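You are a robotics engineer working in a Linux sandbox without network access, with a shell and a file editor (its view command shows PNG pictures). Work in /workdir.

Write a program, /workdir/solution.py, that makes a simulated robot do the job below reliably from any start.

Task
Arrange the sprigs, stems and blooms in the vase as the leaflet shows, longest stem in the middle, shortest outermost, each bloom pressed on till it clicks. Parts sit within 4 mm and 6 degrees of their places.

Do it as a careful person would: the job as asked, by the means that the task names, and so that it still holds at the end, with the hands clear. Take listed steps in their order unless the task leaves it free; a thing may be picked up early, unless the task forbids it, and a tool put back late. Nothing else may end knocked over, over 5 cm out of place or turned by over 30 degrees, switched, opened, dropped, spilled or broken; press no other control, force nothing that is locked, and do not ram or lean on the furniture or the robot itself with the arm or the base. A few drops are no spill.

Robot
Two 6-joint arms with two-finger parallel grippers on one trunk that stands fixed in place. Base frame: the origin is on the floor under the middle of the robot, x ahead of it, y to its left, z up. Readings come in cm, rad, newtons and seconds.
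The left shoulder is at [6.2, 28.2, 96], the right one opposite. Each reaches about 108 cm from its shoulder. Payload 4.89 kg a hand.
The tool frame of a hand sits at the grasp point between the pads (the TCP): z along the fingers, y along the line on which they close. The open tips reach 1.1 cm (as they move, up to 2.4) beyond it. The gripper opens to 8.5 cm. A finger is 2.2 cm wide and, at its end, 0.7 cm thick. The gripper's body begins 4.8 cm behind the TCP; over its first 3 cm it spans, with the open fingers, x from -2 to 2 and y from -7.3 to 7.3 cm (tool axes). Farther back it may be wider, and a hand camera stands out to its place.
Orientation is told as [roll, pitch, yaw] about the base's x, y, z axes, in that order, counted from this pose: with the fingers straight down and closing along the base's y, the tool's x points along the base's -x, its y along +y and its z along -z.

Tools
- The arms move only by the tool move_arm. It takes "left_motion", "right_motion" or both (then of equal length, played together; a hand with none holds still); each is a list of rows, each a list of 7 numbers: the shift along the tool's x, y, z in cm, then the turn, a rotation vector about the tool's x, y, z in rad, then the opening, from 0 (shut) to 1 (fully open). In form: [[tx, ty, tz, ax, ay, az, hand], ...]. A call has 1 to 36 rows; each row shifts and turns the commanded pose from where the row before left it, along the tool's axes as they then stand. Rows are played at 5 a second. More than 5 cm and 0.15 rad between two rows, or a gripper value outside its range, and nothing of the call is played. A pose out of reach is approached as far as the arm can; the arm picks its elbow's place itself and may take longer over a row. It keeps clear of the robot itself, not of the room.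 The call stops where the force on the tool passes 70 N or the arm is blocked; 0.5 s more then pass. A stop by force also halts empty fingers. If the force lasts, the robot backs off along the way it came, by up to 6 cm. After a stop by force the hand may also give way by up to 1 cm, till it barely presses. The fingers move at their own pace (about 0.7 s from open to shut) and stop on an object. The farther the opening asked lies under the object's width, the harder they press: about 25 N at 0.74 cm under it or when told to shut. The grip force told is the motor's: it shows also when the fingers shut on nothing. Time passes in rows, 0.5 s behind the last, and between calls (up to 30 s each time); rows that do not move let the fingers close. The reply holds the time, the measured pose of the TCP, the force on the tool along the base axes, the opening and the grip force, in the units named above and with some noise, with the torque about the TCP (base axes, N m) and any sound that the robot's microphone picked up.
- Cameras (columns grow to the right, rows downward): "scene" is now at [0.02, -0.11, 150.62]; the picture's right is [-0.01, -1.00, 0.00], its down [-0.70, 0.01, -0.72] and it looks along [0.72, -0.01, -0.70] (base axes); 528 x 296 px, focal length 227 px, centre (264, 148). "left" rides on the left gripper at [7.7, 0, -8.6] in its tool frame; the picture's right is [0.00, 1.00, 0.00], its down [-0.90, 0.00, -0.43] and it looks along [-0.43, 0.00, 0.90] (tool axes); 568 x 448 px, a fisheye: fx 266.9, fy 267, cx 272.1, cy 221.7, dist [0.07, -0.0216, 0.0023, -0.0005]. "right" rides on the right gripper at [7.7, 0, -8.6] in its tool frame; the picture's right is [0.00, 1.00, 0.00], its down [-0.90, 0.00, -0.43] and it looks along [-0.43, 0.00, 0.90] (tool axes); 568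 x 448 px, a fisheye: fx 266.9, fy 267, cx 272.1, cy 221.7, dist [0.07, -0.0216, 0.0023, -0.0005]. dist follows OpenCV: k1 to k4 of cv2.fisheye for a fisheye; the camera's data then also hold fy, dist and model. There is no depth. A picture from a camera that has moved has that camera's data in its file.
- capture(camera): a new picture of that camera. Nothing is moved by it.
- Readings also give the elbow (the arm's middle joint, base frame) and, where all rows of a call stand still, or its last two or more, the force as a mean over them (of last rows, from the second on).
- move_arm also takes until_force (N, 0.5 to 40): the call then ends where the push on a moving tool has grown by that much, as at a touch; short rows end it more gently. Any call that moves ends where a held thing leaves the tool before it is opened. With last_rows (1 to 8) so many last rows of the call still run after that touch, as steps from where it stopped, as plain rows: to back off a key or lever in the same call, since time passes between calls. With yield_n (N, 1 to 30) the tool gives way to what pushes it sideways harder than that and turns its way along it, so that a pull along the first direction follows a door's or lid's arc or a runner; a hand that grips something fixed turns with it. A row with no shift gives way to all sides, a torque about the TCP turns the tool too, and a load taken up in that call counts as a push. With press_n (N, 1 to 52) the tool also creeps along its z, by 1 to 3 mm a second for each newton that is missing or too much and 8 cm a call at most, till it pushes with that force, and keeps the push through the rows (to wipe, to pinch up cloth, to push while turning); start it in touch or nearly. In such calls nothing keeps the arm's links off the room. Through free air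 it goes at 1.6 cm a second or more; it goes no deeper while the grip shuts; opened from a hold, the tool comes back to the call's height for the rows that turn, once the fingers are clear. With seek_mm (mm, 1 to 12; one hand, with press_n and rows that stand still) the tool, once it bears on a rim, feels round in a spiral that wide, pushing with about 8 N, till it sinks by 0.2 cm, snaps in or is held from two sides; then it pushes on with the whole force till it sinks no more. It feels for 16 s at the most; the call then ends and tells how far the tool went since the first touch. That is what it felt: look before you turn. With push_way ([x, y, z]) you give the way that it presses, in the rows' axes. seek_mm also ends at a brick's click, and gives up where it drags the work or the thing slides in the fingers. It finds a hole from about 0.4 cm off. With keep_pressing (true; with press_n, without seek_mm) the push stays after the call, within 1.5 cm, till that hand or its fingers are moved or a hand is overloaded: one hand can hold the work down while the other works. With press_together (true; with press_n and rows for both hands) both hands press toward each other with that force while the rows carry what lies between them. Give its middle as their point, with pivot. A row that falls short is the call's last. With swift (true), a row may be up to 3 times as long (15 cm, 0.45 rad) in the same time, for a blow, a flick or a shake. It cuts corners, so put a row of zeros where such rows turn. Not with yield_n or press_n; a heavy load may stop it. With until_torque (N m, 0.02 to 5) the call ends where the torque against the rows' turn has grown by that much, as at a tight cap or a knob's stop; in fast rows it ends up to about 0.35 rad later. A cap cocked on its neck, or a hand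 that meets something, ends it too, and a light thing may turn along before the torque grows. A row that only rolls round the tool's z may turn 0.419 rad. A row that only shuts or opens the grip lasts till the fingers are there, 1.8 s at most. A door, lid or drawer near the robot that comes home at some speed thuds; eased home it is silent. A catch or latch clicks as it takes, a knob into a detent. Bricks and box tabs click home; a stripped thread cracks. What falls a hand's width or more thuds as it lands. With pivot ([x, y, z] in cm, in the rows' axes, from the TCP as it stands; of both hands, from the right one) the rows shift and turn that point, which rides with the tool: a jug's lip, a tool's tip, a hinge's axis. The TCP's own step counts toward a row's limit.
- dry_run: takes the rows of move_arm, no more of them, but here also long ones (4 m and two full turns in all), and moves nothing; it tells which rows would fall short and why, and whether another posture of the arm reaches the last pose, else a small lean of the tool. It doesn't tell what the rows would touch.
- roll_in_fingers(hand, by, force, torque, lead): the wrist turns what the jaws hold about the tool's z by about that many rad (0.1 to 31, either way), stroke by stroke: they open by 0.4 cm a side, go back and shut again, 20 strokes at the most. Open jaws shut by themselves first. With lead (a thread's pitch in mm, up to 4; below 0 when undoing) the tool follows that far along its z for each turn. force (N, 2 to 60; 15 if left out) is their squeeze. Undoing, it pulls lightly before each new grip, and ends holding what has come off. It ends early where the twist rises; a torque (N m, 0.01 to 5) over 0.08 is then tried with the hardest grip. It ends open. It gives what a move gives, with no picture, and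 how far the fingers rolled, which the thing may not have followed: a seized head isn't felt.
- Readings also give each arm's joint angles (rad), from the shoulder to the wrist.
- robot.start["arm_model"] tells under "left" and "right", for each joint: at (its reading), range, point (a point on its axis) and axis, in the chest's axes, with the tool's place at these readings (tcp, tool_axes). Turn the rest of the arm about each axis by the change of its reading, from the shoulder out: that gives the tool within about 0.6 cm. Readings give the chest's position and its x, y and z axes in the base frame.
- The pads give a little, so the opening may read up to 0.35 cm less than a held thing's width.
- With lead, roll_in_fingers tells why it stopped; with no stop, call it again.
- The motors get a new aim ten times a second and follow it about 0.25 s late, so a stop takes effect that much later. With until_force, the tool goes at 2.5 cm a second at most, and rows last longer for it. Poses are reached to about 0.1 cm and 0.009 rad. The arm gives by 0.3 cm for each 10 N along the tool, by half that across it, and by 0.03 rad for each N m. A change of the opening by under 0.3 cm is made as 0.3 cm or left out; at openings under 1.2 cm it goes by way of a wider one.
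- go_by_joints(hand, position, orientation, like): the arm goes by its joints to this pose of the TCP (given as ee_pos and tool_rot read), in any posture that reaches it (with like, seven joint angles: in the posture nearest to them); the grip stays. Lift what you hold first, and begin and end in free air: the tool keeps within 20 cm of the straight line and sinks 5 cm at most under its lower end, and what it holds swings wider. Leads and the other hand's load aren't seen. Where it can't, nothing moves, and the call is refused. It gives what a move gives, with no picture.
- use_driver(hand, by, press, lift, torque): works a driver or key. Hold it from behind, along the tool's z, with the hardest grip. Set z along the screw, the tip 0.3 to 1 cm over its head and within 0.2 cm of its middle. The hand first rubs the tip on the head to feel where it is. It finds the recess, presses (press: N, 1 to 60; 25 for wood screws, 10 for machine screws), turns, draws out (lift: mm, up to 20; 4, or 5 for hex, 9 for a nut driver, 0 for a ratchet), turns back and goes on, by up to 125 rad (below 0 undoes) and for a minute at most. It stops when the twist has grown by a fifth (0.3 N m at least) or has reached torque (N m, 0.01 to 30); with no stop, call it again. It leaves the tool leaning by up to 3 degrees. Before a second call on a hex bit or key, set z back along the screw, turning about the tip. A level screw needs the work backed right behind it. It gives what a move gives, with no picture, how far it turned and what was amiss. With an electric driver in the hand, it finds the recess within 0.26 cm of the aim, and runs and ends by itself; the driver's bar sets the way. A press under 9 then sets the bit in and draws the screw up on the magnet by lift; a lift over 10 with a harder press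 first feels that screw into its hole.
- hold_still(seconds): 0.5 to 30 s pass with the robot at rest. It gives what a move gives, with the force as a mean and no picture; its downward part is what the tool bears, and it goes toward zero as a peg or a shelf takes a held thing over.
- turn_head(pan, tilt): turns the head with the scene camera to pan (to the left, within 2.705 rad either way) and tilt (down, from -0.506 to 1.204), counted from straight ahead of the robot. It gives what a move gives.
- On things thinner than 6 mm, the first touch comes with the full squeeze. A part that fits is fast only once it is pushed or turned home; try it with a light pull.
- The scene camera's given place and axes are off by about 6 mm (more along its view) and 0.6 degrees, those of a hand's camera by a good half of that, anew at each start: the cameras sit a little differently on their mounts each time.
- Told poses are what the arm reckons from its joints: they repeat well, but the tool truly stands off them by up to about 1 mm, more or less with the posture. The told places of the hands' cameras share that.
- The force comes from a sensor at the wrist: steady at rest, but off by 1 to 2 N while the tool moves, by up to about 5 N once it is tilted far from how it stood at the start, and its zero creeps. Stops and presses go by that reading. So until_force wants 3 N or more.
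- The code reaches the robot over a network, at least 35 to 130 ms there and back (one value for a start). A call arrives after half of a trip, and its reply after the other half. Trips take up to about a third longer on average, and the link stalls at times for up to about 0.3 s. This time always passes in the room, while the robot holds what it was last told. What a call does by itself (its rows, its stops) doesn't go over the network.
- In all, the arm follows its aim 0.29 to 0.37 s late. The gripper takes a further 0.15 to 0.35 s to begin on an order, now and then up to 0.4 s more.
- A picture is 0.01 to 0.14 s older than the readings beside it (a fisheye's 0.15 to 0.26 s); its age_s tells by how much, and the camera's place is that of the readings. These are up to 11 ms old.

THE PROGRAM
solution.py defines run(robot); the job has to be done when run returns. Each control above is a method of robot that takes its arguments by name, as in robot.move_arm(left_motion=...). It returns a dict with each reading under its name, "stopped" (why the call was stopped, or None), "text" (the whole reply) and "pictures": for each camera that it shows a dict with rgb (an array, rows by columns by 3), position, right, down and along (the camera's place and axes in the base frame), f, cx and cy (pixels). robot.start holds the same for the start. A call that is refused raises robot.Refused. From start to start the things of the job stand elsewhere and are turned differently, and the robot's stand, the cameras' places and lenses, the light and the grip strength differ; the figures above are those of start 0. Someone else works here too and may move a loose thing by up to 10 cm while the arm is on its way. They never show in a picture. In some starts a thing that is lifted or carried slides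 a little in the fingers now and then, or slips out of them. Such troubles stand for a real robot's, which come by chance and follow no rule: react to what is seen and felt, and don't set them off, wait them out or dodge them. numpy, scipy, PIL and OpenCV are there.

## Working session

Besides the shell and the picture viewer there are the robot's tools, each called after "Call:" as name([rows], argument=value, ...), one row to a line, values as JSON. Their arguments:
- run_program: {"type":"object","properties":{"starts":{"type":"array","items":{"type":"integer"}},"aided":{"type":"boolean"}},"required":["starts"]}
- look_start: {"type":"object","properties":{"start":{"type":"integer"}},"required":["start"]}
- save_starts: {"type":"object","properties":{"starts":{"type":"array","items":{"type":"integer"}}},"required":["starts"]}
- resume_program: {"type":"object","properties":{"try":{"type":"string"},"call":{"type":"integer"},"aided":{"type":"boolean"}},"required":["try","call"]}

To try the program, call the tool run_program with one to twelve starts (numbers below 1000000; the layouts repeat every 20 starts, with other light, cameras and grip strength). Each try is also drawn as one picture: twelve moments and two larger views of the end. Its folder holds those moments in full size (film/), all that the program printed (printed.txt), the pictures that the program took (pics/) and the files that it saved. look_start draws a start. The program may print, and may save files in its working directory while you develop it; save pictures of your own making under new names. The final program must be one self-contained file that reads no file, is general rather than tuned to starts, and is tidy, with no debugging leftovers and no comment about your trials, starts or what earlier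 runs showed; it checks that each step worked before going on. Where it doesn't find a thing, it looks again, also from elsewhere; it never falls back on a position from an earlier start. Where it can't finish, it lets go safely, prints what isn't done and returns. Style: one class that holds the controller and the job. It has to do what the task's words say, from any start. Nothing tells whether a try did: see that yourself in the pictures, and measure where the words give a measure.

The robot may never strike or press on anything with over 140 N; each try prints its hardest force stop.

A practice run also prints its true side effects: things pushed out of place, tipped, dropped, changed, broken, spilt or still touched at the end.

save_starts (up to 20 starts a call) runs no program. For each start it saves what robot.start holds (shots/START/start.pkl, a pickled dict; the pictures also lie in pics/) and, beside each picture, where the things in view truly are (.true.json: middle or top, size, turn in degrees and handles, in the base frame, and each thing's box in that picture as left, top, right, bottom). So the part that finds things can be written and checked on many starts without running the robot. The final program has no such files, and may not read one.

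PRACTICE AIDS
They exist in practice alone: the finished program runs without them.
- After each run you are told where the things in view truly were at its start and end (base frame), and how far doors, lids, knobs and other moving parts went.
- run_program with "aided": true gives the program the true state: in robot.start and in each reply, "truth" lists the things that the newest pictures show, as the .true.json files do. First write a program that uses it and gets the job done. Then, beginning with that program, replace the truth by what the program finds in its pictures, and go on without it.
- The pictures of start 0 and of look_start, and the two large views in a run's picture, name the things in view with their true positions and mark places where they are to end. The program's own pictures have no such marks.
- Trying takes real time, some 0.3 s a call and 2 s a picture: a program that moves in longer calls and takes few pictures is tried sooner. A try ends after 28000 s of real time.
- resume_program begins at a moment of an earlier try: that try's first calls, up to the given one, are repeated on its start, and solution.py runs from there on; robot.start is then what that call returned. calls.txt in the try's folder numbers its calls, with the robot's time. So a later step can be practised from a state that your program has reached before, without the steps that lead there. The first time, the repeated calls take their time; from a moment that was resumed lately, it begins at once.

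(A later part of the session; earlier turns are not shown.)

```bash
cd /workdir && cat src/00_head* src/10_init* src/20_arms*
```

```text
"""Arranges sprigs, stems and blooms in the vase as the leaflet shows.

Lengths are in cm and angles in rad. A pose is a 4 x 4 matrix in the base frame.
A part is a line: its foot, and the axis that points up once it stands in the vase.
"""
from types import SimpleNamespace

import cv2
import numpy as np
from scipy import ndimage
from scipy.optimize import least_squares
from scipy.spatial import cKDTree
from scipy.spatial.transform import Rotation

HANDS = ("left", "right")
OTHER = {"left": "right", "right": "left"}
AHEAD, LEFT, UP = np.eye(3)

# The arm (right one; the left is its mirror image) and the gripper.
SHOULDER = np.array([6.0, -42.0, 96.0])
UPPER_ARM, FOREARM, WRIST_SIDE, WRIST_AHEAD, TOOL = 42.5, 39.2, 13.4, 10.0, 24.2
JOINT_LOW = np.array([-1.2, -1.0, 0.22, -0.9, 0.4, -3.0])
JOINT_HIGH = np.array([1.4, 1.85, 2.6, 4.5, 2.74, 3.0])
PARKED = np.array([-0.1, -0.1, 1.75, 1.85, 1.57, -0.1])
FULL_GAP = 8.5
MARGIN = 1.8
ROW_SHIFT, ROW_TURN = 4.7, 0.143
JAW_PLAY, IDLE_GAP = 1.4, 1.9
APPROACH, LIFT, HOVER = 5.5, 5.0, 1.5
HAND_OVER_COST = 2.0
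TOUCH_FORCE, PRESS_FORCE, PUSH_FORCE = 3.3, 19.0, 33.0

# The kit.
USUAL_TABLE, TALLEST, LYING = 75.0, 12.0, 6.0
VASE_HALF = np.array([10.0, 3.8, 3.25])
HOLES = np.array([[x, 1.8, 0] for x in (-8, -4, 0, 4, 8)] + [[x, -2.2, 0] for x in (-6, 0, 6)])
HOLE_DEPTH, SOCKET = 4.0, 0.8
LEAN = 0.06  # how far a stem can lean in its hole
STROKES = {"sprig": 2.6, "stem": 3.4, "bloom": SOCKET}  # how far the hand brings a part in
BOARD_TOP = 0.9
ROD_RADIUS, PIN = 0.25, 0.9
STALK = 6.4
LENGTHS = {"sprig": 10.9, "bloom": 3.8, "short": 11.3, "medium": 14.3, "long": 17.3}
CUP = np.array([[1.25, 1.68, 1.82, 2.1, 2.45, 2.9, 3.25, 3.6, 3.75],  # a bloom's heights and radii
                [0.7, 1.88, 2.1, 2.28, 2.33, 2.26, 2.05, 1.63, 1.2]]).T
CUP_MIDDLE, NECK_RADIUS = 2.55, 0.425
COLOURS = {  # hue and its tolerance in degrees, least saturation
    "green": (130, 50, 0.22), "red": (0, 10, 0.5), "orange": (18, 12, 0.52),
    "yellow": (42, 18, 0.52), "pink": (-20, 20, 0.3), "purple": (-93, 20, 0.3)}
LEAFLET = [  # the leaflet's steps in their order: kind, name and hole
    ("sprig", "sprig", 6), ("sprig", "sprig", 5), ("sprig", "sprig", 7),
    ("stem", "short", 0), ("stem", "short", 4), ("bloom", "pink", 0), ("bloom", "red", 4),
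    ("stem", "medium", 1), ("stem", "medium", 3), ("bloom", "yellow", 1), ("bloom", "purple", 3),
    ("stem", "long", 2), ("bloom", "orange", 2)]
WORKPLACE = np.array([[54.0, -56.0], [122.0, 68.0]])


def unit(v):
    return v / np.maximum(np.linalg.norm(v, axis=-1, keepdims=True), 1e-12)


def pose(rotation=np.eye(3), position=np.zeros(3)):
    rotation, position = np.asarray(rotation), np.asarray(position)
    result = np.zeros(np.broadcast_shapes(rotation.shape[:-2], position.shape[:-1]) + (4, 4))
    result[..., :3, :3], result[..., :3, 3], result[..., 3, 3] = rotation, position, 1
    return result


def carry(frame, points):
    """Points given in a frame (or in each of several), seen from outside it."""
    moved = np.atleast_2d(points) @ np.swapaxes(frame[..., :3, :3], -1, -2) + frame[..., None, :3, 3]
    return moved[..., 0, :] if np.ndim(points) == 1 else moved


def shifted(frame, by):
    return pose(frame[..., :3, :3], frame[..., :3, 3] + by)


def turn(vector):
    return Rotation.from_rotvec(vector).as_matrix()


def swing(start, end):
    """The least rotation that takes one direction into another."""
    normal = np.cross(start, end)
    return turn(unit(normal) * np.arctan2(np.linalg.norm(normal), start @ end))


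def angle(a, b):
    return np.arccos(np.clip(np.sum(a * b, axis=-1), -1, 1))


def line_frame(foot, axis):
    """A pose with its origin at the foot and its z along the axis."""
    side = unit(np.cross(UP if abs(axis[2]) < 0.9 else AHEAD, axis))
    return pose(np.c_[side, np.cross(axis, side), axis], foot)


def combinations(*values):
    return [grid.ravel() for grid in np.meshgrid(*values, indexing="ij")]


def distances(a, b):
    squares = (a * a).sum(-1)[..., :, None] + (b * b).sum(-1)[..., None, :] - 2 * a @ np.swapaxes(b, -1, -2)
    return np.sqrt(np.maximum(squares, 0))


class FlowerArranger:
    """The controller of both arms, their cameras, and the job."""

    def __init__(self, robot):
        self.robot = robot
        self.state = robot.start
        self.random = np.random.default_rng(0)
        self.opening = {hand: min(self.gap(hand) / FULL_GAP, 1.0) for hand in HANDS}
        self.held = dict.fromkeys(HANDS)
        self.lens = {hand: robot.start["pictures"][hand] for hand in HANDS}
        self.mount = {hand: np.linalg.inv(self.tool(hand)) @ self.told_frame(self.lens[hand]) for hand in HANDS}
        self.lens_fix = {hand: np.eye(4) for hand in HANDS}
        self.table = USUAL_TABLE
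        self.unexplored = TALLEST
        self.leaflet = self.leaflet_box(pose(position=[90, 5, self.table]), 60)
        self.vase = None
        self.boards = {}
        self.clicked = False
        self.parts = [SimpleNamespace(kind=kind, name=name, hole=hole, length=LENGTHS.get(name, LENGTHS["bloom"]),
                                      frame=None, in_hand=None, last_seen=None, placed=False, clicked=False,
                                      by_leaves=False)
                      for kind, name, hole in LEAFLET]

    # ---------------------------------------------------------------- the things' shapes

    @staticmethod
    def part_balls(part, frame):
        """Balls that cover a part."""
        if part.kind == "bloom":
            around = np.arange(10) * np.pi / 5
            balls = [(1.45 * np.cos(a), 1.45 * np.sin(a), 2.65, 1.02) for a in around]
            balls += [(0, 0, 0.4, 0.45), (0, 0, 1.1, 0.55), (0, 0, 2.5, 1.3)]
        elif part.kind == "sprig":
            balls = [(0, 0, height, 0.3) for height in np.arange(0.25, STALK, 0.5)]
            balls += [(0, 0, 7.2, 0.9), (0, 0, 8.6, 1.9), (0, 0, 9.8, 1.3)]
        else:
            balls = [(0, 0, height, 0.32) for height in np.linspace(0.25, part.length - 0.25, int(part.length / 0.6))]
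        balls = np.array(balls, float)
        return np.c_[carry(frame, balls[:, :3]), balls[:, 3]]

    def stem_of(self, bloom):
        return next(part for part in self.parts if part.kind == "stem" and part.hole == bloom.hole)

    def mouth_of(self, part):
        """A part's frame as it is about to go into its hole or onto its stem."""
        height = self.stem_of(part).length - HOLE_DEPTH if part.kind == "bloom" else 0
        return self.vase @ pose(position=HOLES[part.hole] + height * UP)

    def place_of(self, part):
        return shifted(self.mouth_of(part), -(SOCKET if part.kind == "bloom" else HOLE_DEPTH) * UP)

    def over_table(self, points):
        """How far points lie inside the stretch of the table that the boards mark out."""
        blooms, stems = (self.boards[name][0][0][:3, 3] for name in ("blooms", "stems"))
        x, y = points[..., 0], points[..., 1]
        return np.min([x - blooms[0] + 11, y - blooms[1] + 13, stems[1] + 13 - y], axis=0)

    @staticmethod
    def leaflet_box(foot, half_width=21.0):
        """A box that covers the leaflet, which leans back from the middle of its foot along that pose's x."""
        half = np.array([9.0, half_width, 14.3])
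        return foot @ pose(turn(0.35 * LEFT)) @ pose(position=half * [1, 0, 1]), half

    def boxes(self):
        """The leaflet, the boards with their rails, and the vase as boxes: poses and half sizes."""
        boxes = [self.leaflet] + [box for board in self.boards.values() for box in board]
        if self.vase is not None:
            boxes.append((shifted(self.vase, -VASE_HALF[2] * UP), VASE_HALF))
        return boxes

    # ---------------------------------------------------------------- the arms' geometry

    @staticmethod
    def forward(hand, joints):
        """For rows of joint angles: the tool's poses, and balls (x, y, z, radius) that cover the links."""
        q = np.atleast_2d(joints).T[..., None]
        out = np.cos(q[0]) * AHEAD + np.sin(q[0]) * LEFT
        side = np.cross(UP, out)

        def leaning(by):
            return np.sin(by) * out + np.cos(by) * UP

        elbow = SHOULDER + UPPER_ARM * leaning(q[1])
        wrist = elbow + FOREARM * leaning(q[1] + q[2])
        pitch = q[1] + q[2] - q[3]
        link = leaning(pitch + np.pi / 2)
        knee = wrist + WRIST_SIDE * side
        z = np.cos(q[4]) * side - np.sin(q[4]) * leaning(pitch)
        x = -np.cos(q[5]) * link - np.sin(q[5]) * np.cross(z, link)
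        tool = pose(np.stack([x, np.cross(z, x), z], -1), knee + WRIST_AHEAD * link + TOOL * z)
        balls = [(elbow + (wrist - elbow) * t, 6.5 - 1.5 * t) for t in np.linspace(0, 1, 9)]
        balls += [(elbow + 13.8 * side, 8.0), (wrist + 6 * side, 4.8), (knee, 5.0),
                  (knee - 3.5 * link, 4.8), (knee + 5 * link, 4.6)]
        links = np.stack([np.c_[centre, np.full(len(centre), radius)] for centre, radius in balls], 1)
        if hand == "left":
            mirror = np.array([1.0, -1.0, 1.0, 1.0])
            return tool * mirror * mirror[:, None], links * mirror
        return tool, links

    @staticmethod
    def inverse(hand, tools):
        """The joint angles for each pose of the tool, NaN where it is out of reach."""
        tools = np.reshape(tools, (-1, 4, 4))
        if hand == "left":
            mirror = np.array([1.0, -1.0, 1.0, 1.0])
            tools = tools * mirror * mirror[:, None]
        x, z = tools[:, :3, 0], tools[:, :3, 2]
        centre = tools[:, :3, 3] - TOOL * z - SHOULDER
        with np.errstate(invalid="ignore"):
            base = np.arctan2(centre[:, 1], centre[:, 0]) - np.arcsin(WRIST_SIDE / np.hypot(*centre[:, :2].T))
            out = np.c_[np.cos(base), np.sin(base), 0 * base]
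            pitch = np.arctan2(-(z * out).sum(1), -z[:, 2])
            link = np.cos(pitch)[:, None] * out - np.sin(pitch)[:, None] * UP
            wrist = centre - WRIST_AHEAD * link
            far, high = (wrist * out).sum(1), wrist[:, 2]
            elbow = np.arccos((far ** 2 + high ** 2 - UPPER_ARM ** 2 - FOREARM ** 2) / (2 * UPPER_ARM * FOREARM))
            lift = np.arctan2(far, high) - np.arctan2(FOREARM * np.sin(elbow), UPPER_ARM + FOREARM * np.cos(elbow))
            roll = np.arctan2((x * np.cross(link, z)).sum(1), -(x * link).sum(1))
            joints = np.c_[base, lift, elbow, lift + elbow - pitch, angle(z, np.cross(UP, out)), roll]
            joints[~np.all((joints > JOINT_LOW) & (joints < JOINT_HIGH), axis=1)] = np.nan
        return joints

    @staticmethod
    def strain(joints):
        """How far postures are from an easy one."""
        return np.abs(joints - PARKED) @ [0, 0, 0.1, 0.3, 0.3, 0.15]

    @staticmethod
    def tip_reach(gap):
        """How far the finger tips lie beyond the TCP."""
        return np.sqrt(5.72 ** 2 - (gap / 2 - 0.55) ** 2) - 3.32

    def hand_balls(self, gap):
        """Balls in the tool's frame that cover the gripper and, as the last four, its camera."""
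        tip, pad = self.tip_reach(gap), gap / 2
        finger = [(0.75, pad + 0.37, tip - 0.35, 0.38), (0.25, pad + 0.37, tip - 0.35, 0.38)]
        finger += [(0.45, pad + 0.68, tip - back, 0.7) for back in (1.3, 2.3, 3.3)]
        finger += [(0.5, pad + 0.9, tip - 4.6, 1.0), (0.8, pad / 2 + 1.2, tip / 2 - 5.7, 1.15),
                   (0.0, 2.0, -7.2, 2.4), (0.9, 0.0, -6.1, 1.4)]
        finger += map(tuple, np.linspace((0.55, pad + 2.3, tip - 5.1, 1.08), (0.75, 5.9, -7.3, 1.35), 5))
        balls = {(sx * x, sy * y, z, radius) for x, y, z, radius in finger for sx in (-1, 1) for sy in (-1, 1)}
        body = [(0, 0, z, radius) for z, radius in ((-11.2, 4.1), (-15, 4.2), (-19.5, 4.6), (-24.2, 5), (-27.7, 4.8))]
        body += [(-4.3, y, z, 1.8) for y in (-0.9, 0.9) for z in (-9.5, -11.5)] + [(5, 0, -11.8, 1.8)]
        camera = [(x, y, z, 2.0) for x, z in ((7.4, -10.4), (9.2, -9.5)) for y in (-1, 1)]
        return np.array(sorted(balls) + body + camera)

    def arm_balls(self, hand, joints, gap=None, load=True):
        """For rows of joint angles: all balls of the arm, the hand and, if asked, what it holds."""
        tools, links = self.forward(hand, joints)
        local = self.hand_balls(self.gap(hand) if gap is None else gap)
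        if load and self.held[hand]:
            local = np.vstack([self.part_balls(self.held[hand], self.held[hand].in_hand), local])
        radii = np.broadcast_to(local[:, 3:], (len(tools), len(local), 1))
        return np.concatenate([links, np.concatenate([carry(tools, local[:, :3]), radii], -1)], 1)

    # ---------------------------------------------------------------- clearances

    @staticmethod
    def between(balls, others):
        """The least distance between two sets of balls, for each row of sets."""
        if not others.shape[-2]:
            return np.full(len(balls), np.inf)
        balls, others = balls.astype(np.float32), others.astype(np.float32)
        others = np.broadcast_to(others, (len(balls),) + others.shape[-2:])
        least = []
        for first in range(0, len(balls), 64):
            a, b = balls[first:first + 64], others[first:first + 64]
            origin = a[:, -1:, :3]
            gaps = distances(a[..., :3] - origin, b[..., :3] - origin) - a[..., 3, None] - b[:, None, :, 3]
            least.append(gaps.min((1, 2)))
        return np.concatenate(least) if least else np.zeros(0)

    @staticmethod
    def from_box(balls, frame, half):
        beyond = np.abs(carry(np.linalg.inv(frame), balls[..., :3])) - half
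        return np.linalg.norm(np.maximum(beyond, 0), axis=-1) + np.minimum(beyond.max(-1), 0) - balls[..., 3]

    def from_fixtures(self, balls):
        """The distance from the boxes, and from the table or the unexplored space over it."""
        gaps = balls[..., 2] - self.table - self.unexplored - balls[..., 3]
        for frame, half in self.boxes():
            gaps = np.minimum(gaps, self.from_box(balls, frame, half))
        return gaps.min(-1)

    def standing_balls(self, without=()):
        """The balls of all parts whose places are known and that no hand holds."""
        balls = [self.part_balls(part, part.frame) for part in self.parts
                 if part.frame is not None and not any(part is skipped for skipped in without)]
        return np.vstack(balls + [np.zeros((0, 4))])

    def from_things(self, balls, without=()):
        return np.minimum(self.from_fixtures(balls), self.between(balls, self.standing_balls(without)))

    def room(self, postures):
        """The clearance of both arms (rows of 2 x 6 angles) from the things and from each other."""
        balls = []
        for index, hand in enumerate(HANDS):
            still = not np.ptp(postures[:, index], axis=0).any()
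            balls.append(self.arm_balls(hand, postures[:1 if still else None, index]))
        gaps = [np.minimum(self.from_things(arm), (arm[:, -40:, 0] - 20).min(1)) for arm in balls]
        for index, hand in enumerate(HANDS):
            if self.held[hand]:
                gaps[index] = np.minimum(gaps[index], MARGIN + self.over_table(balls[index][:, 20]))
        gaps.append(self.between(*sorted(balls, key=len, reverse=True)) - 0.5)
        return np.stack(np.broadcast_arrays(*gaps), 1)

    # ---------------------------------------------------------------- moving

    def tool(self, hand):
        rotation = Rotation.from_euler("xyz", self.state[hand + "_tool_rot"]).as_matrix()
        return pose(rotation * [-1, 1, -1], self.state[hand + "_ee_pos"])

    def joints(self, hand):
        return np.delete(self.state[hand + "_joint angles"], 2)

    def gap(self, hand):
        return self.state[hand + "_finger_gap"]

    def rows(self, hand, tools):
        """Rows that lead from the present pose through the given ones."""
        path = np.concatenate([[self.tool(hand)], tools])
        steps = np.linalg.inv(path[:-1]) @ path[1:]
        turns = Rotation.from_matrix(steps[:, :3, :3]).as_rotvec()
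        return np.c_[steps[:, :3, 3], turns, np.full(len(steps), self.opening[hand])].tolist()

    def play(self, motions, rest=0, **options):
        """Plays rows for one or both hands. Tells whether they ran without a stop."""
        motions = {hand: rows + [[0.0] * 6 + [self.opening[hand]]] * rest for hand, rows in motions.items()}
        for first in range(0, max(map(len, motions.values())), 36):
            self.state = self.robot.move_arm(
                **{hand + "_motion": rows[first:first + 36] for hand, rows in motions.items()}, **options)
            heard = [line for line in self.state["text"].splitlines() if line.startswith("heard")]
            self.clicked |= any("snap" in line or "click" in line for line in heard)
            if self.state["stopped"]:
                return False
        return True

    def straight(self, hand, goal, step=ROW_SHIFT):
        """Evenly spaced poses on the straight way from the tool to a goal."""
        start = self.tool(hand)
        shift = goal[:3, 3] - start[:3, 3]
        twist = Rotation.from_matrix(goal[:3, :3] @ start[:3, :3].T).as_rotvec()
        count = int(max(np.linalg.norm(shift) / step, np.linalg.norm(twist) / ROW_TURN)) + 1
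        share = np.arange(1, count + 1)[:, None] / count
        return pose(turn(share * twist) @ start[:3, :3], start[:3, 3] + share * shift)

    def slide(self, hand, goal, step=ROW_SHIFT, rest=0, **options):
        return self.play({hand: self.rows(hand, self.straight(hand, goal, step))}, rest, **options)

    def settle(self, hand, goal):
        """Brings the tool to a near goal as exactly as the arm can. Tells whether it got there."""
        for _ in range(4):
            if not self.slide(hand, goal, 0.7, rest=1):
                return False
            off = np.linalg.norm((self.tool(hand) - goal)[:2, 3])
            if off < 0.05:
                break
        return off < 0.3

    def set_gap(self, hand, gap):
        opening = float(np.clip(gap / FULL_GAP, 0, 1))
        if opening != self.opening[hand]:
            self.opening[hand] = opening
            self.play({hand: []}, rest=1)

    def spaced(self, start, end, fineness=1):
        """Postures on the line between two, as far apart as a row may go."""
        share = np.linspace(0, 1, 25)
        line = start + share[:, None, None] * (end - start)
        cost = np.abs(np.diff(line, axis=0)).max((1, 2)) / 0.2
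        for index, hand in enumerate(HANDS):
            tools = self.forward(hand, line[:, index])[0]
            steps = np.linalg.inv(tools[:-1]) @ tools[1:]
            cost = np.maximum(cost, np.linalg.norm(steps[:, :3, 3], axis=1) / ROW_SHIFT)
            cost = np.maximum(cost, Rotation.from_matrix(steps[:, :3, :3]).magnitude() / ROW_TURN)
        total = np.r_[0, np.cumsum(cost + 1e-9)]
        marks = np.linspace(0, total[-1], int(total[-1] * fineness) + 2)[1:]
        return start + np.interp(marks, total, share)[:, None, None] * (end - start)

    def route(self, start, goal):
        """Corner postures of a free way for both arms, or None. An arm that is at its goal stays there."""
        ends = np.array([start, goal])
        end_room = self.room(ends)
        moving = np.abs(goal - start).max(1) > 1e-6

        def free_part(a, b):
            line = self.spaced(a, b, 3)
            away = np.abs(line[:, None] - ends).max(3)
            away = np.concatenate([away, away.max(2, keepdims=True)], 2)
            needed = np.minimum(MARGIN, (end_room - 0.15 + 4 * away).min(1))
            fine = np.all(self.room(line) >= needed, axis=1)
            return line if fine.all() else line[:fine.argmin()]

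        def free(a, b):
            line = free_part(a, b)
            return len(line) > 0 and np.allclose(line[-1], b)

        if free(start, goal):
            return [goal]
        trees = [[[end]] + [[end, step] for step in self.retreats(end, moving) if free(end, step)] for end in ends]
        joined = sorted(((a, b) for a in trees[0] for b in trees[1]),
                        key=lambda pair: np.abs(np.diff(pair[0] + pair[1][::-1], axis=0)).max((1, 2)).sum())
        way = next((a + b[::-1] for a, b in joined if free(a[-1], b[-1])), None)
        for attempt in range(400):
            if way:
                break
            mix = self.random.dirichlet([0.6, 0.6, 0.6], 2)
            aim = mix[:, :1] * start + mix[:, 1:2] * goal + mix[:, 2:] * PARKED + self.random.normal(0, 0.25, (2, 6))
            aim = np.where(moving[:, None], np.clip(aim, JOINT_LOW + 0.1, JOINT_HIGH - 0.1), start)
            grown = {}
            for side in (attempt % 2, 1 - attempt % 2):
                branch = min(trees[side], key=lambda way: np.abs(way[-1] - aim).sum())
                line = free_part(branch[-1], aim)
                if len(line) < 2:
                    break
                grown[side] = branch + [line[-1]]
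                trees[side].append(grown[side])
                if len(grown) == 2 and np.allclose(line[-1], aim):
                    way = grown[0] + grown[1][-2::-1]
                aim = line[-1]
        if not way:
            return None
        corners, at = [], 0
        while at < len(way) - 1:
            at = next(later for later in range(len(way) - 1, at, -1) if later == at + 1 or free(way[at], way[later]))
            corners.append(way[at])
        return corners

    def retreats(self, posture, moving):
        """Postures with the moving hands drawn back or raised."""
        options = []
        for back, rise in ((0, 7), (6, 0), (5, 9), (12, 3), (9, 17), (20, 10)):
            option = posture.copy()
            for index in np.flatnonzero(moving):
                tool = self.backed(self.forward(HANDS[index], posture[index])[0][0], back)
                tries = self.inverse(HANDS[index], shifted(tool, rise * UP - np.outer((0, 3, 6, 10), AHEAD)))
                option[index] = next((joints for joints in tries if np.isfinite(joints[0])), option[index])
            if np.any(option != posture):
                options.append(option)
        return options

    def travel(self, goals, rest=1):
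        """Brings one or both hands to joint angles by a free way. Tells whether they got there."""
        start = np.array([self.joints(hand) for hand in HANDS])
        goal = np.array([goals.get(hand, start[index]) for index, hand in enumerate(HANDS)])
        corners = self.route(start, goal)
        if corners is None:
            return False
        legs = [self.spaced(a, b) for a, b in zip([start] + corners, corners)]
        line = np.concatenate([np.concatenate([leg, leg[-1:]]) for leg in legs])[:-1]
        tools = {hand: self.forward(hand, line[:, index])[0] for index, hand in enumerate(HANDS) if hand in goals}
        if not self.play({hand: self.rows(hand, way) for hand, way in tools.items()}, rest):
            return False
        return all(np.linalg.norm(self.tool(hand)[:3, 3] - way[-1, :3, 3]) < 1 for hand, way in tools.items())

    def park(self, hand):
        """Takes a hand out of the way."""
        return np.abs(self.joints(hand) - PARKED).max() < 0.45 or self.travel({hand: PARKED})

    def bring(self, hand, joints):
        """Brings one hand to joint angles with the other one out of the way."""
        self.park(OTHER[hand])
        return self.travel({hand: joints}, rest=2)
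```

```bash
cd /workdir && cat src/30_cam* src/40_vase* src/45_boards*
```

```text
    # ---------------------------------------------------------------- cameras

    @staticmethod
    def told_frame(picture):
        axes = Rotation.from_matrix(np.c_[picture["right"], picture["down"], picture["along"]])
        return pose(axes.as_matrix(), picture["position"])

    @staticmethod
    def lens_pixels(lens, local):
        """Where points given in a fisheye camera's frame appear in its picture."""
        off_axis = np.hypot(local[..., 0], local[..., 1]) + 1e-9
        theta = np.minimum(np.arctan2(off_axis, local[..., 2]), 1.5)
        scale = theta * np.polyval([*lens["dist"][::-1], 1], theta ** 2) / off_axis
        return local[..., :2] * scale[..., None] * [lens["f"], lens["fy"]] + [lens["cx"], lens["cy"]]

    def pixels(self, view, points):
        return self.lens_pixels(view.lens, (points - view.frame[:3, 3]) @ view.frame[:3, :3])

    @staticmethod
    def rays(view, pixels):
        lens = view.lens
        flat = (pixels - np.array([lens["cx"], lens["cy"]])) / [lens["f"], lens["fy"]]
        radius = theta = np.linalg.norm(flat, axis=-1, keepdims=True)
        for _ in range(6):
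            theta = radius / np.polyval([*lens["dist"][::-1], 1], theta ** 2)
        return np.concatenate([unit(flat) * np.sin(theta), np.cos(theta)], -1) @ view.frame[:3, :3].T

    def sample(self, view, image, points):
        """The values of an image of this view at a two-dimensional array of points."""
        at = self.pixels(view, points).astype(np.float32)
        return cv2.remap(image, at[..., 0], at[..., 1], cv2.INTER_LINEAR)

    def take(self, hand):
        """A new picture of a hand's camera, with neutral things made grey."""
        picture = self.robot.capture(camera=hand)["pictures"][hand]
        return self.make_view(hand, picture)

    def make_view(self, hand, picture):
        rgb = picture["rgb"].astype(np.float32)
        brightest = rgb.max(-1)
        neutral = rgb[(brightest > 60) & (brightest < 245) & (rgb.min(-1) > 0.72 * brightest)]
        if len(neutral):
            rgb /= np.median(neutral / neutral.mean(-1, keepdims=True), axis=0)
        told = self.told_frame(picture)
        return SimpleNamespace(
            hand=hand, lens=picture, rgb=rgb, told=told, frame=told @ self.lens_fix[hand],
            green=rgb @ np.float32([-0.6, 1, -0.4]), labels=self.label(rgb), outside={},
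            robot=np.vstack([self.arm_balls(hand, self.joints(hand), load=False)[0, :-4], self.screen(OTHER[hand])]))

    def screen(self, hand):
        """The balls with which an arm blocks the other hand's sight; the slit between shut fingers counts as closed."""
        return self.arm_balls(hand, self.joints(hand), self.gap(hand) * (self.gap(hand) > 1), load=False)[0]

    @staticmethod
    def label(rgb):
        """Each pixel's index in COLOURS, or -1."""
        hue, saturation, value = np.moveaxis(cv2.cvtColor(cv2.GaussianBlur(rgb, (0, 0), 0.8), cv2.COLOR_RGB2HSV), -1, 0)
        hues, tolerances, saturations = np.float32(list(COLOURS.values())).T
        off = np.abs((hue[..., None] - hues + 180) % 360 - 180)
        nearest = off.argmin(-1)
        fits = (off.min(-1) < tolerances[nearest]) & (saturation > saturations[nearest]) & (saturation * value > 9)
        return np.where(fits, nearest, -1).astype(np.int8)

    def boxed_off(self, eyes, points):
        """For each eye and each point: whether a board or the vase lies between them."""
        hidden = np.zeros(eyes.shape[:-1] + points.shape[:-1], bool)
        for frame, half in self.boxes()[1:]:
            start = carry(np.linalg.inv(frame), eyes)[..., None, :]
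            way = carry(np.linalg.inv(frame), points) - start + 1e-9
            near, far = np.sort([(side * (half - 0.15) - start) / way for side in (-1, 1)], axis=0)
            hidden = hidden | (near.max(-1).clip(0) < far.min(-1).clip(max=1))
        return hidden

    @staticmethod
    def blocked(eyes, points, balls):
        """For each eye and each point: whether one of the balls lies between them."""
        sight = points - eyes[..., None, :]
        far = np.linalg.norm(sight, axis=-1)[..., None]
        centres = balls[..., :3] - eyes[..., None, :]
        along = (sight / far) @ np.swapaxes(centres, -1, -2)
        reach = (centres ** 2).sum(-1) - balls[..., 3] ** 2
        return np.any((along > 0) & (along < far) & (along ** 2 > reach[..., None, :]), -1)

    @staticmethod
    def in_picture(lens, at, border=6):
        height, width = lens["rgb"].shape[:2]
        inside = np.all((at > border) & (at < [width - border, height - border]), -1)
        return inside & (np.linalg.norm(at - [lens["cx"], lens["cy"]], axis=-1) < 1.1 * lens["f"] - border)

    def open_to(self, view, points):
        """Which points lie in the picture and are hidden neither by the robot nor by a box."""
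        eye, seen = view.frame[:3, 3], self.in_picture(view.lens, self.pixels(view, points))
        seen[seen] = ~self.blocked(eye, points[seen], view.robot) & ~self.boxed_off(eye, points[seen])
        return seen

    def viewpoints(self, hand, points, elevations, ranges, without):
        """Free postures from which a hand's camera faces the points, the camera's places, and the share in sight."""
        azimuth, elevation, far, aside, roll = combinations(
            np.radians(np.arange(0, 360, 15)), np.radians(elevations), ranges, (0.05, 0.4),
            np.radians([-120, -90, -60, -30, 0, 30, 60, 90, 120, 180]))
        sight = -np.c_[np.cos(elevation) * np.cos(azimuth), np.cos(elevation) * np.sin(azimuth), np.sin(elevation)]
        right = np.c_[np.sin(azimuth), -np.cos(azimuth), 0 * azimuth]
        axes = np.stack([right, np.cross(sight, right), sight], -1)
        axes = axes @ turn(np.outer(roll, UP)) @ turn(np.outer(-aside, AHEAD))
        cameras = pose(axes, points.mean(0) - far[:, None] * sight)
        joints = self.inverse(hand, cameras @ np.linalg.inv(self.mount[hand] @ self.lens_fix[hand]))
        keep = np.all((joints > JOINT_LOW + 0.12) & (joints < JOINT_HIGH - 0.12), axis=1)
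        joints, cameras = joints[keep], cameras[keep]
        own, eyes, other = self.arm_balls(hand, joints), cameras[:, :3, 3], OTHER[hand]
        lens = self.lens[hand]
        seen = self.in_picture(lens, self.lens_pixels(lens, carry(np.linalg.inv(cameras), points)), 25)
        seen &= ~self.blocked(eyes, points, own[:, :-4] + [0, 0, 0, 0.15])
        seen &= ~self.blocked(eyes, points, self.screen(other))
        seen &= ~self.blocked(eyes, points, self.standing_balls(without))
        seen &= ~self.boxed_off(eyes, points)
        keep = seen.mean(1) >= 0.5
        keep[keep] = np.minimum(self.from_things(own[keep]),
                                self.between(own[keep], self.arm_balls(other, self.joints(other))[0]) - 0.5) > MARGIN + 0.4
        return joints[keep], eyes[keep], seen[keep].mean(1)

    def look(self, hand, points, count, elevations, ranges, axis=None, without=(), apart=0.9, beside=()):
        """Pictures of the points from several sides, or sides of an axis, other than those of the views beside."""
        joints, eyes, seen = self.viewpoints(hand, points, elevations, ranges, without)
        middle = points.mean(0)
        cost = 6 * (1 - seen) + 0.05 * np.linalg.norm(eyes - middle, axis=1) + self.strain(joints)
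        cost += self.random.uniform(0, 0.3, len(cost))
        flatten = np.eye(3)
        if axis is not None:
            endwise = np.abs(unit(eyes - middle) @ axis)
            cost += np.where(endwise < 0.85, 2 * endwise ** 2, np.inf)
            flatten -= np.outer(axis, axis)
        sights, views = unit((eyes - middle) @ flatten), []
        for _ in range(count + 4):
            if len(views) == count or not np.isfinite(cost).any():
                break
            total = cost + 0.5 * np.abs(joints - self.joints(hand)).max(1)
            for view in [*beside, *views]:
                sine = np.linalg.norm(np.cross(sights, unit((view.frame[:3, 3] - middle) @ flatten)), axis=1)
                total += 6 * np.maximum(apart - np.arcsin(sine.clip(0, 1)), 0)
            best = total.argmin()
            if self.travel({hand: joints[best]}, rest=2):
                views.append(self.take(hand))
                cost += np.maximum(1 - np.abs(joints[:, 5] - joints[best, 5]), 0) * (count > 3)
            cost[np.abs(joints - joints[best]).max(1) < 0.3] = np.inf
        return views

    # ---------------------------------------------------------------- finding the vase

    def ring_match(self, view, middle, half, cell):
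        """How well each spot of a level square looks like a ringed hole, and the spots' offsets."""
        size = int(0.88 / cell)
        radius = np.hypot(*np.meshgrid(*[np.arange(-size, size + 1) * cell] * 2))
        ring = 1 - 0.8 * np.clip((0.31 - radius) / cell + 0.5, 0, 1)
        ring -= 0.6 * np.clip((0.07 - np.abs(radius - 0.58)) / cell + 0.5, 0, 1)
        blur = 0.0028 * np.linalg.norm(middle - view.frame[:3, 3]) / cell
        ring = cv2.GaussianBlur(ring.astype(np.float32), (0, 0), blur, borderType=cv2.BORDER_REPLICATE)
        offsets = np.arange(-int(half / cell) - size, int(half / cell) + size + 1) * cell
        x, y = np.meshgrid(offsets, offsets, indexing="ij")
        patch = self.sample(view, view.rgb[..., 0], middle + np.stack([x, y, 0 * x], -1))
        mean = cv2.blur(patch, ring.shape)
        contrast = np.sqrt(np.maximum(cv2.blur(patch * patch, ring.shape) - mean * mean, 0)) / (mean + 20)
        match = cv2.matchTemplate(patch, ring, cv2.TM_CCOEFF_NORMED)
        return match * np.minimum(contrast[size:-size, size:-size] / 0.06, 1), offsets[size:-size]

    def spot_vase(self, view, middle, half, rises=(0.0,)):
        """The best fit of the hole pattern in a level square, or so far above it: its score and the top's pose."""
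        match, offsets = self.ring_match(view, middle, half, 0.12)
        peaks = np.argwhere((match == ndimage.maximum_filter(match, 15)) & (match > 0.45))
        peaks = peaks[np.argsort(-match[tuple(peaks.T)])[:16]]
        merit = ndimage.maximum_filter(match, 3).clip(0) ** 2
        turns = turn(np.outer(np.radians(np.arange(0, 360, 1.5)), UP))
        eye, best = view.frame[:3, 3], (0.0, None)
        for rise in rises if len(peaks) else ():
            scale = (eye[2] - middle[2]) / (eye[2] - middle[2] - rise)
            patterns = (HOLES @ np.swapaxes(turns, 1, 2))[..., :2] * scale / 0.12
            centres = peaks[:, None, None] - patterns
            cells = np.rint(centres[:, :, :, None] + patterns[:, None]).astype(int).clip(0, len(match) - 1)
            scores = merit[cells[..., 0], cells[..., 1]].sum(-1)
            at = np.unravel_index(scores.argmax(), scores.shape)
            if scores[at] > best[0]:
                seeming = middle + np.r_[offsets[0] + 0.12 * centres[at], 0]
                best = scores[at], pose(turns[at[1]], eye + (seeming - eye) / scale)
        return best

    def ring_pixels(self, view, vase, half=0.5):
        """The indices and the exact pixels of the open holes that a view shows."""
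        indices, found = [], []
        places = carry(vase, HOLES)
        for index in np.flatnonzero(self.open_to(view, places + (self.vase - vase)[2, 3] * UP)):
            match, offsets = self.ring_match(view, places[index], half, 0.04)
            peak = np.array(np.unravel_index(match.argmax(), match.shape))
            if match.max() > 0.8 and 0 < peak.min() and peak.max() < len(match) - 1:
                lines = np.array([match[peak[0] - 1:peak[0] + 2, peak[1]], match[peak[0], peak[1] - 1:peak[1] + 2]])
                fine = (lines @ [0.5, 0, -0.5]) / (lines @ [1, -2, 1])
                indices.append(index)
                found.append(self.pixels(view, places[index] + np.r_[offsets[peak] + 0.04 * fine, 0]))
        return indices, np.reshape(found, (-1, 2))

    def calibrate(self, views):
        """Finds how the cameras truly sit on the hands, and the vase, from views of its holes."""
        sightings = []
        for view in views:
            score, vase = self.spot_vase(view, self.vase[:3, 3], 13, np.arange(-1.5, 1.6, 0.3))
            if score > 2.2:
                sightings.append((view, *self.ring_pixels(view, vase)))
        sightings = [sighting for sighting in sightings if len(sighting[1]) >= 4]
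        if any(sum(view.hand == hand for view, _, _ in sightings) < 3 for hand in HANDS):
            return False

        def unpack(x):
            fixes = {hand: pose(turn(fix[3:]), fix[:3]) for hand, fix in zip(HANDS, x[4:16].reshape(2, 6))}
            return self.vase @ pose(turn(x[3] * UP), x[:3]), fixes

        def misfit(x):
            vase, fixes = unpack(x)
            errors = []
            for view, indices, found in sightings:
                places = carry(vase, HOLES[indices]) + x[16:] * (0.5 if view.hand == "left" else -0.5)
                errors.append(self.lens_pixels(view.lens, carry(np.linalg.inv(view.told @ fixes[view.hand]), places)) - found)
            return np.concatenate(errors).ravel()

        spread = np.r_[[5.0] * 4, ([0.4] * 3 + [0.007] * 3) * 2, [0.05] * 3]
        x = least_squares(lambda x: np.r_[misfit(x), 0.3 * x / spread], np.zeros(19), loss="soft_l1").x
        if np.median(np.abs(misfit(x))) > 0.5:
            return False
        self.vase, self.lens_fix = unpack(x)
        self.table = self.vase[2, 3] - 2 * VASE_HALF[2]
        for view in views:
            view.frame = view.told @ self.lens_fix[view.hand]
        return True

    def find_vase(self):
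        """Looks for the vase from above, and calibrates the cameras on it."""
        top = self.table + 2 * VASE_HALF[2]
        for hand, x, y in (("left", 78, 6), ("right", 74, -8), ("left", 76, 24), ("right", 76, -26), ("left", 90, 4)):
            middle = np.array([x, y, top])
            for view in self.look(hand, middle[None], 1, (70, 85), (30,)):
                score, vase = self.spot_vase(view, middle, 24, np.arange(-8, 8, 0.4))
                if score < 4.2:
                    continue
                self.vase, self.table = vase, vase[2, 3] - 2 * VASE_HALF[2]
                views = []
                for side in (hand, OTHER[hand]):
                    self.park(OTHER[side])
                    views += self.look(side, carry(vase, HOLES), 4, (50, 65, 80), (19, 24), apart=0.7)
                if self.calibrate(views):
                    return views
                self.vase, self.table = None, top - 2 * VASE_HALF[2]
            self.park(hand)
        return None

    # ---------------------------------------------------------------- finding the boards and the leaflet

    def edge_map(self, views, height, cell):
        """The workplace from above at some height: bright against its surroundings above zero, dark below."""
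        x, y = np.meshgrid(*[np.arange(*span, cell) for span in WORKPLACE.T], indexing="ij")
        points = np.stack([x, y, 0 * x + self.table + height], -1)
        total, count = 0, 0.5
        for view in views:
            light = np.log(self.sample(view, view.rgb.mean(-1), points) + 15)
            seen = np.linalg.norm(points - view.frame[:3, 3], axis=-1) < 55
            seen &= self.sample(view, np.float32(view.labels >= 0), points) == 0
            seen[seen] = self.open_to(view, points[seen])
            around = [cv2.GaussianBlur(np.float32(image), (0, 0), 0.9 / cell) for image in (light * seen, seen)]
            total = total + seen * np.clip((light - around[0] / (around[1] + 1e-3)) / 0.12, -1, 1)
            count = count + seen
        return np.float32(total / count), points

    @staticmethod
    def fit_edges(edges, points, allowed, inside, degrees):
        """The pose of a bright shape on an edge map, or None; `inside` tells how deep in the shape points lie."""
        cell = points[1, 0, 0] - points[0, 0, 0]
        offsets = np.arange(-int(27 / cell), int(27 / cell) + 1) * cell
        grid = np.stack(np.meshgrid(offsets, offsets, [0.0], indexing="ij"), -1)[:, :, 0]
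        best = (0.38, None)
        for rotation in turn(np.outer(np.radians(degrees), UP)):
            depth = inside(grid @ rotation)
            kernel = np.float32(depth * np.exp(-depth ** 2 / 0.4))
            scores = allowed * cv2.filter2D(edges, -1, kernel / np.abs(kernel).sum(), borderType=cv2.BORDER_CONSTANT)
            if scores.max() > best[0]:
                best = scores.max(), pose(rotation, points[np.unravel_index(scores.argmax(), scores.shape)])
        log('   edges', round(best[0], 2), best[1] is not None and best[1][:3, 3])
        return best[1]

    def spot_boards(self, views):
        """Finds the stems' cradle left of the vase and the blooms' board right of it, if the views show them."""
        edges, points = self.edge_map(views, BOARD_TOP, 0.25)
        for name, side, half, rails in (
                ("stems", 1, (10, 12), [((x, 0, 0.8), (0.45, 11.5, 0.8)) for x in (-4, 4)]),
                ("blooms", -1, (11, 12), [((7.5, 0, 1.1), (1.35, 11.15, 1.1))])):
            top = self.fit_edges(edges, points, side * (points[..., 1] - self.vase[1, 3]) > 0,
                                 lambda at: (half - np.abs(at[..., :2])).min(-1), range(-45, 46))
            if top is not None:
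                shapes = [((0, 0, -BOARD_TOP / 2), (*half, BOARD_TOP / 2))] + rails
                self.boards[name] = [(top @ pose(position=centre), np.array(size)) for centre, size in shapes]
        return len(self.boards) == 2

    def spot_leaflet(self, views):
        """Finds the foot of the leaflet behind the vase, if the views show it."""
        edges, points = self.edge_map(views, 0.2, 0.4)
        for frame, half in self.boxes()[1:]:
            edges[self.from_box(np.insert(points, 3, 2.0, -1), frame, half) < 0] = 0
        foot = self.fit_edges(
            edges, points, (points[..., 0] > self.vase[0, 3]) & (np.abs(points[..., 1] - self.vase[1, 3]) < 25),
            lambda at: np.select([np.abs(at[..., 1]) < 21, np.abs(at[..., 1]) < 26], [at[..., 0], -at[..., 0]], 9),
            range(-30, 31))
        if foot is not None:
            self.leaflet = self.leaflet_box(foot)
        return foot is not None

    def follow_vase(self, views):
        """Finds the vase by its outline if it has been moved, also when it is full."""
        vase, self.vase = self.vase, None
        edges, points = self.edge_map(views, 2 * VASE_HALF[2], 0.25)
        yaw = np.degrees(np.arctan2(vase[1, 0], vase[0, 0]))
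        top = self.fit_edges(edges, points, np.linalg.norm(points - vase[:3, 3], axis=-1) < 18,
                             lambda at: (VASE_HALF[:2] - np.abs(at[..., :2])).min(-1), yaw + np.arange(-60, 61))
        self.vase = vase
        if top is not None and np.linalg.norm(carry(top, HOLES) - carry(vase, HOLES), axis=1).max() > 0.5:
            self.move_vase(top)

    def move_vase(self, top):
        """Takes note of a new pose of the vase, which all placed parts share."""
        for part in self.parts:
            if part.placed:
                part.frame = top @ np.linalg.inv(self.vase) @ part.frame
        self.vase = top

    def refine_vase(self, views, hole):
        """Corrects the vase's pose by its open holes. Tells whether the views show it where it is expected."""
        filled = {part.hole for part in self.parts if part.placed}
        sightings = [(view, index, pixel) for view in views
                     for index, pixel in zip(*self.ring_pixels(view, self.vase, 0.6)) if index not in filled]
        if len({id(view) for view, _, _ in sightings}) < 2 or all(index != hole for _, index, _ in sightings):
            return False

        def moved(x):
            return self.vase @ pose(turn(x[3] * UP), x[:3])

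        def misfit(x):
            errors = [(self.pixels(view, carry(moved(x), HOLES[index])) - pixel) * (1 if index == hole else 0.4)
                      for view, index, pixel in sightings]
            return np.r_[np.ravel(errors), 0.3 * x / [0.3, 0.3, 0.1, 0.02]]

        fit = least_squares(misfit, np.zeros(4), loss="soft_l1")
        log('   vase', fit.x, len(sightings), np.abs(fit.fun).max())
        self.move_vase(moved(fit.x))
        return True
```

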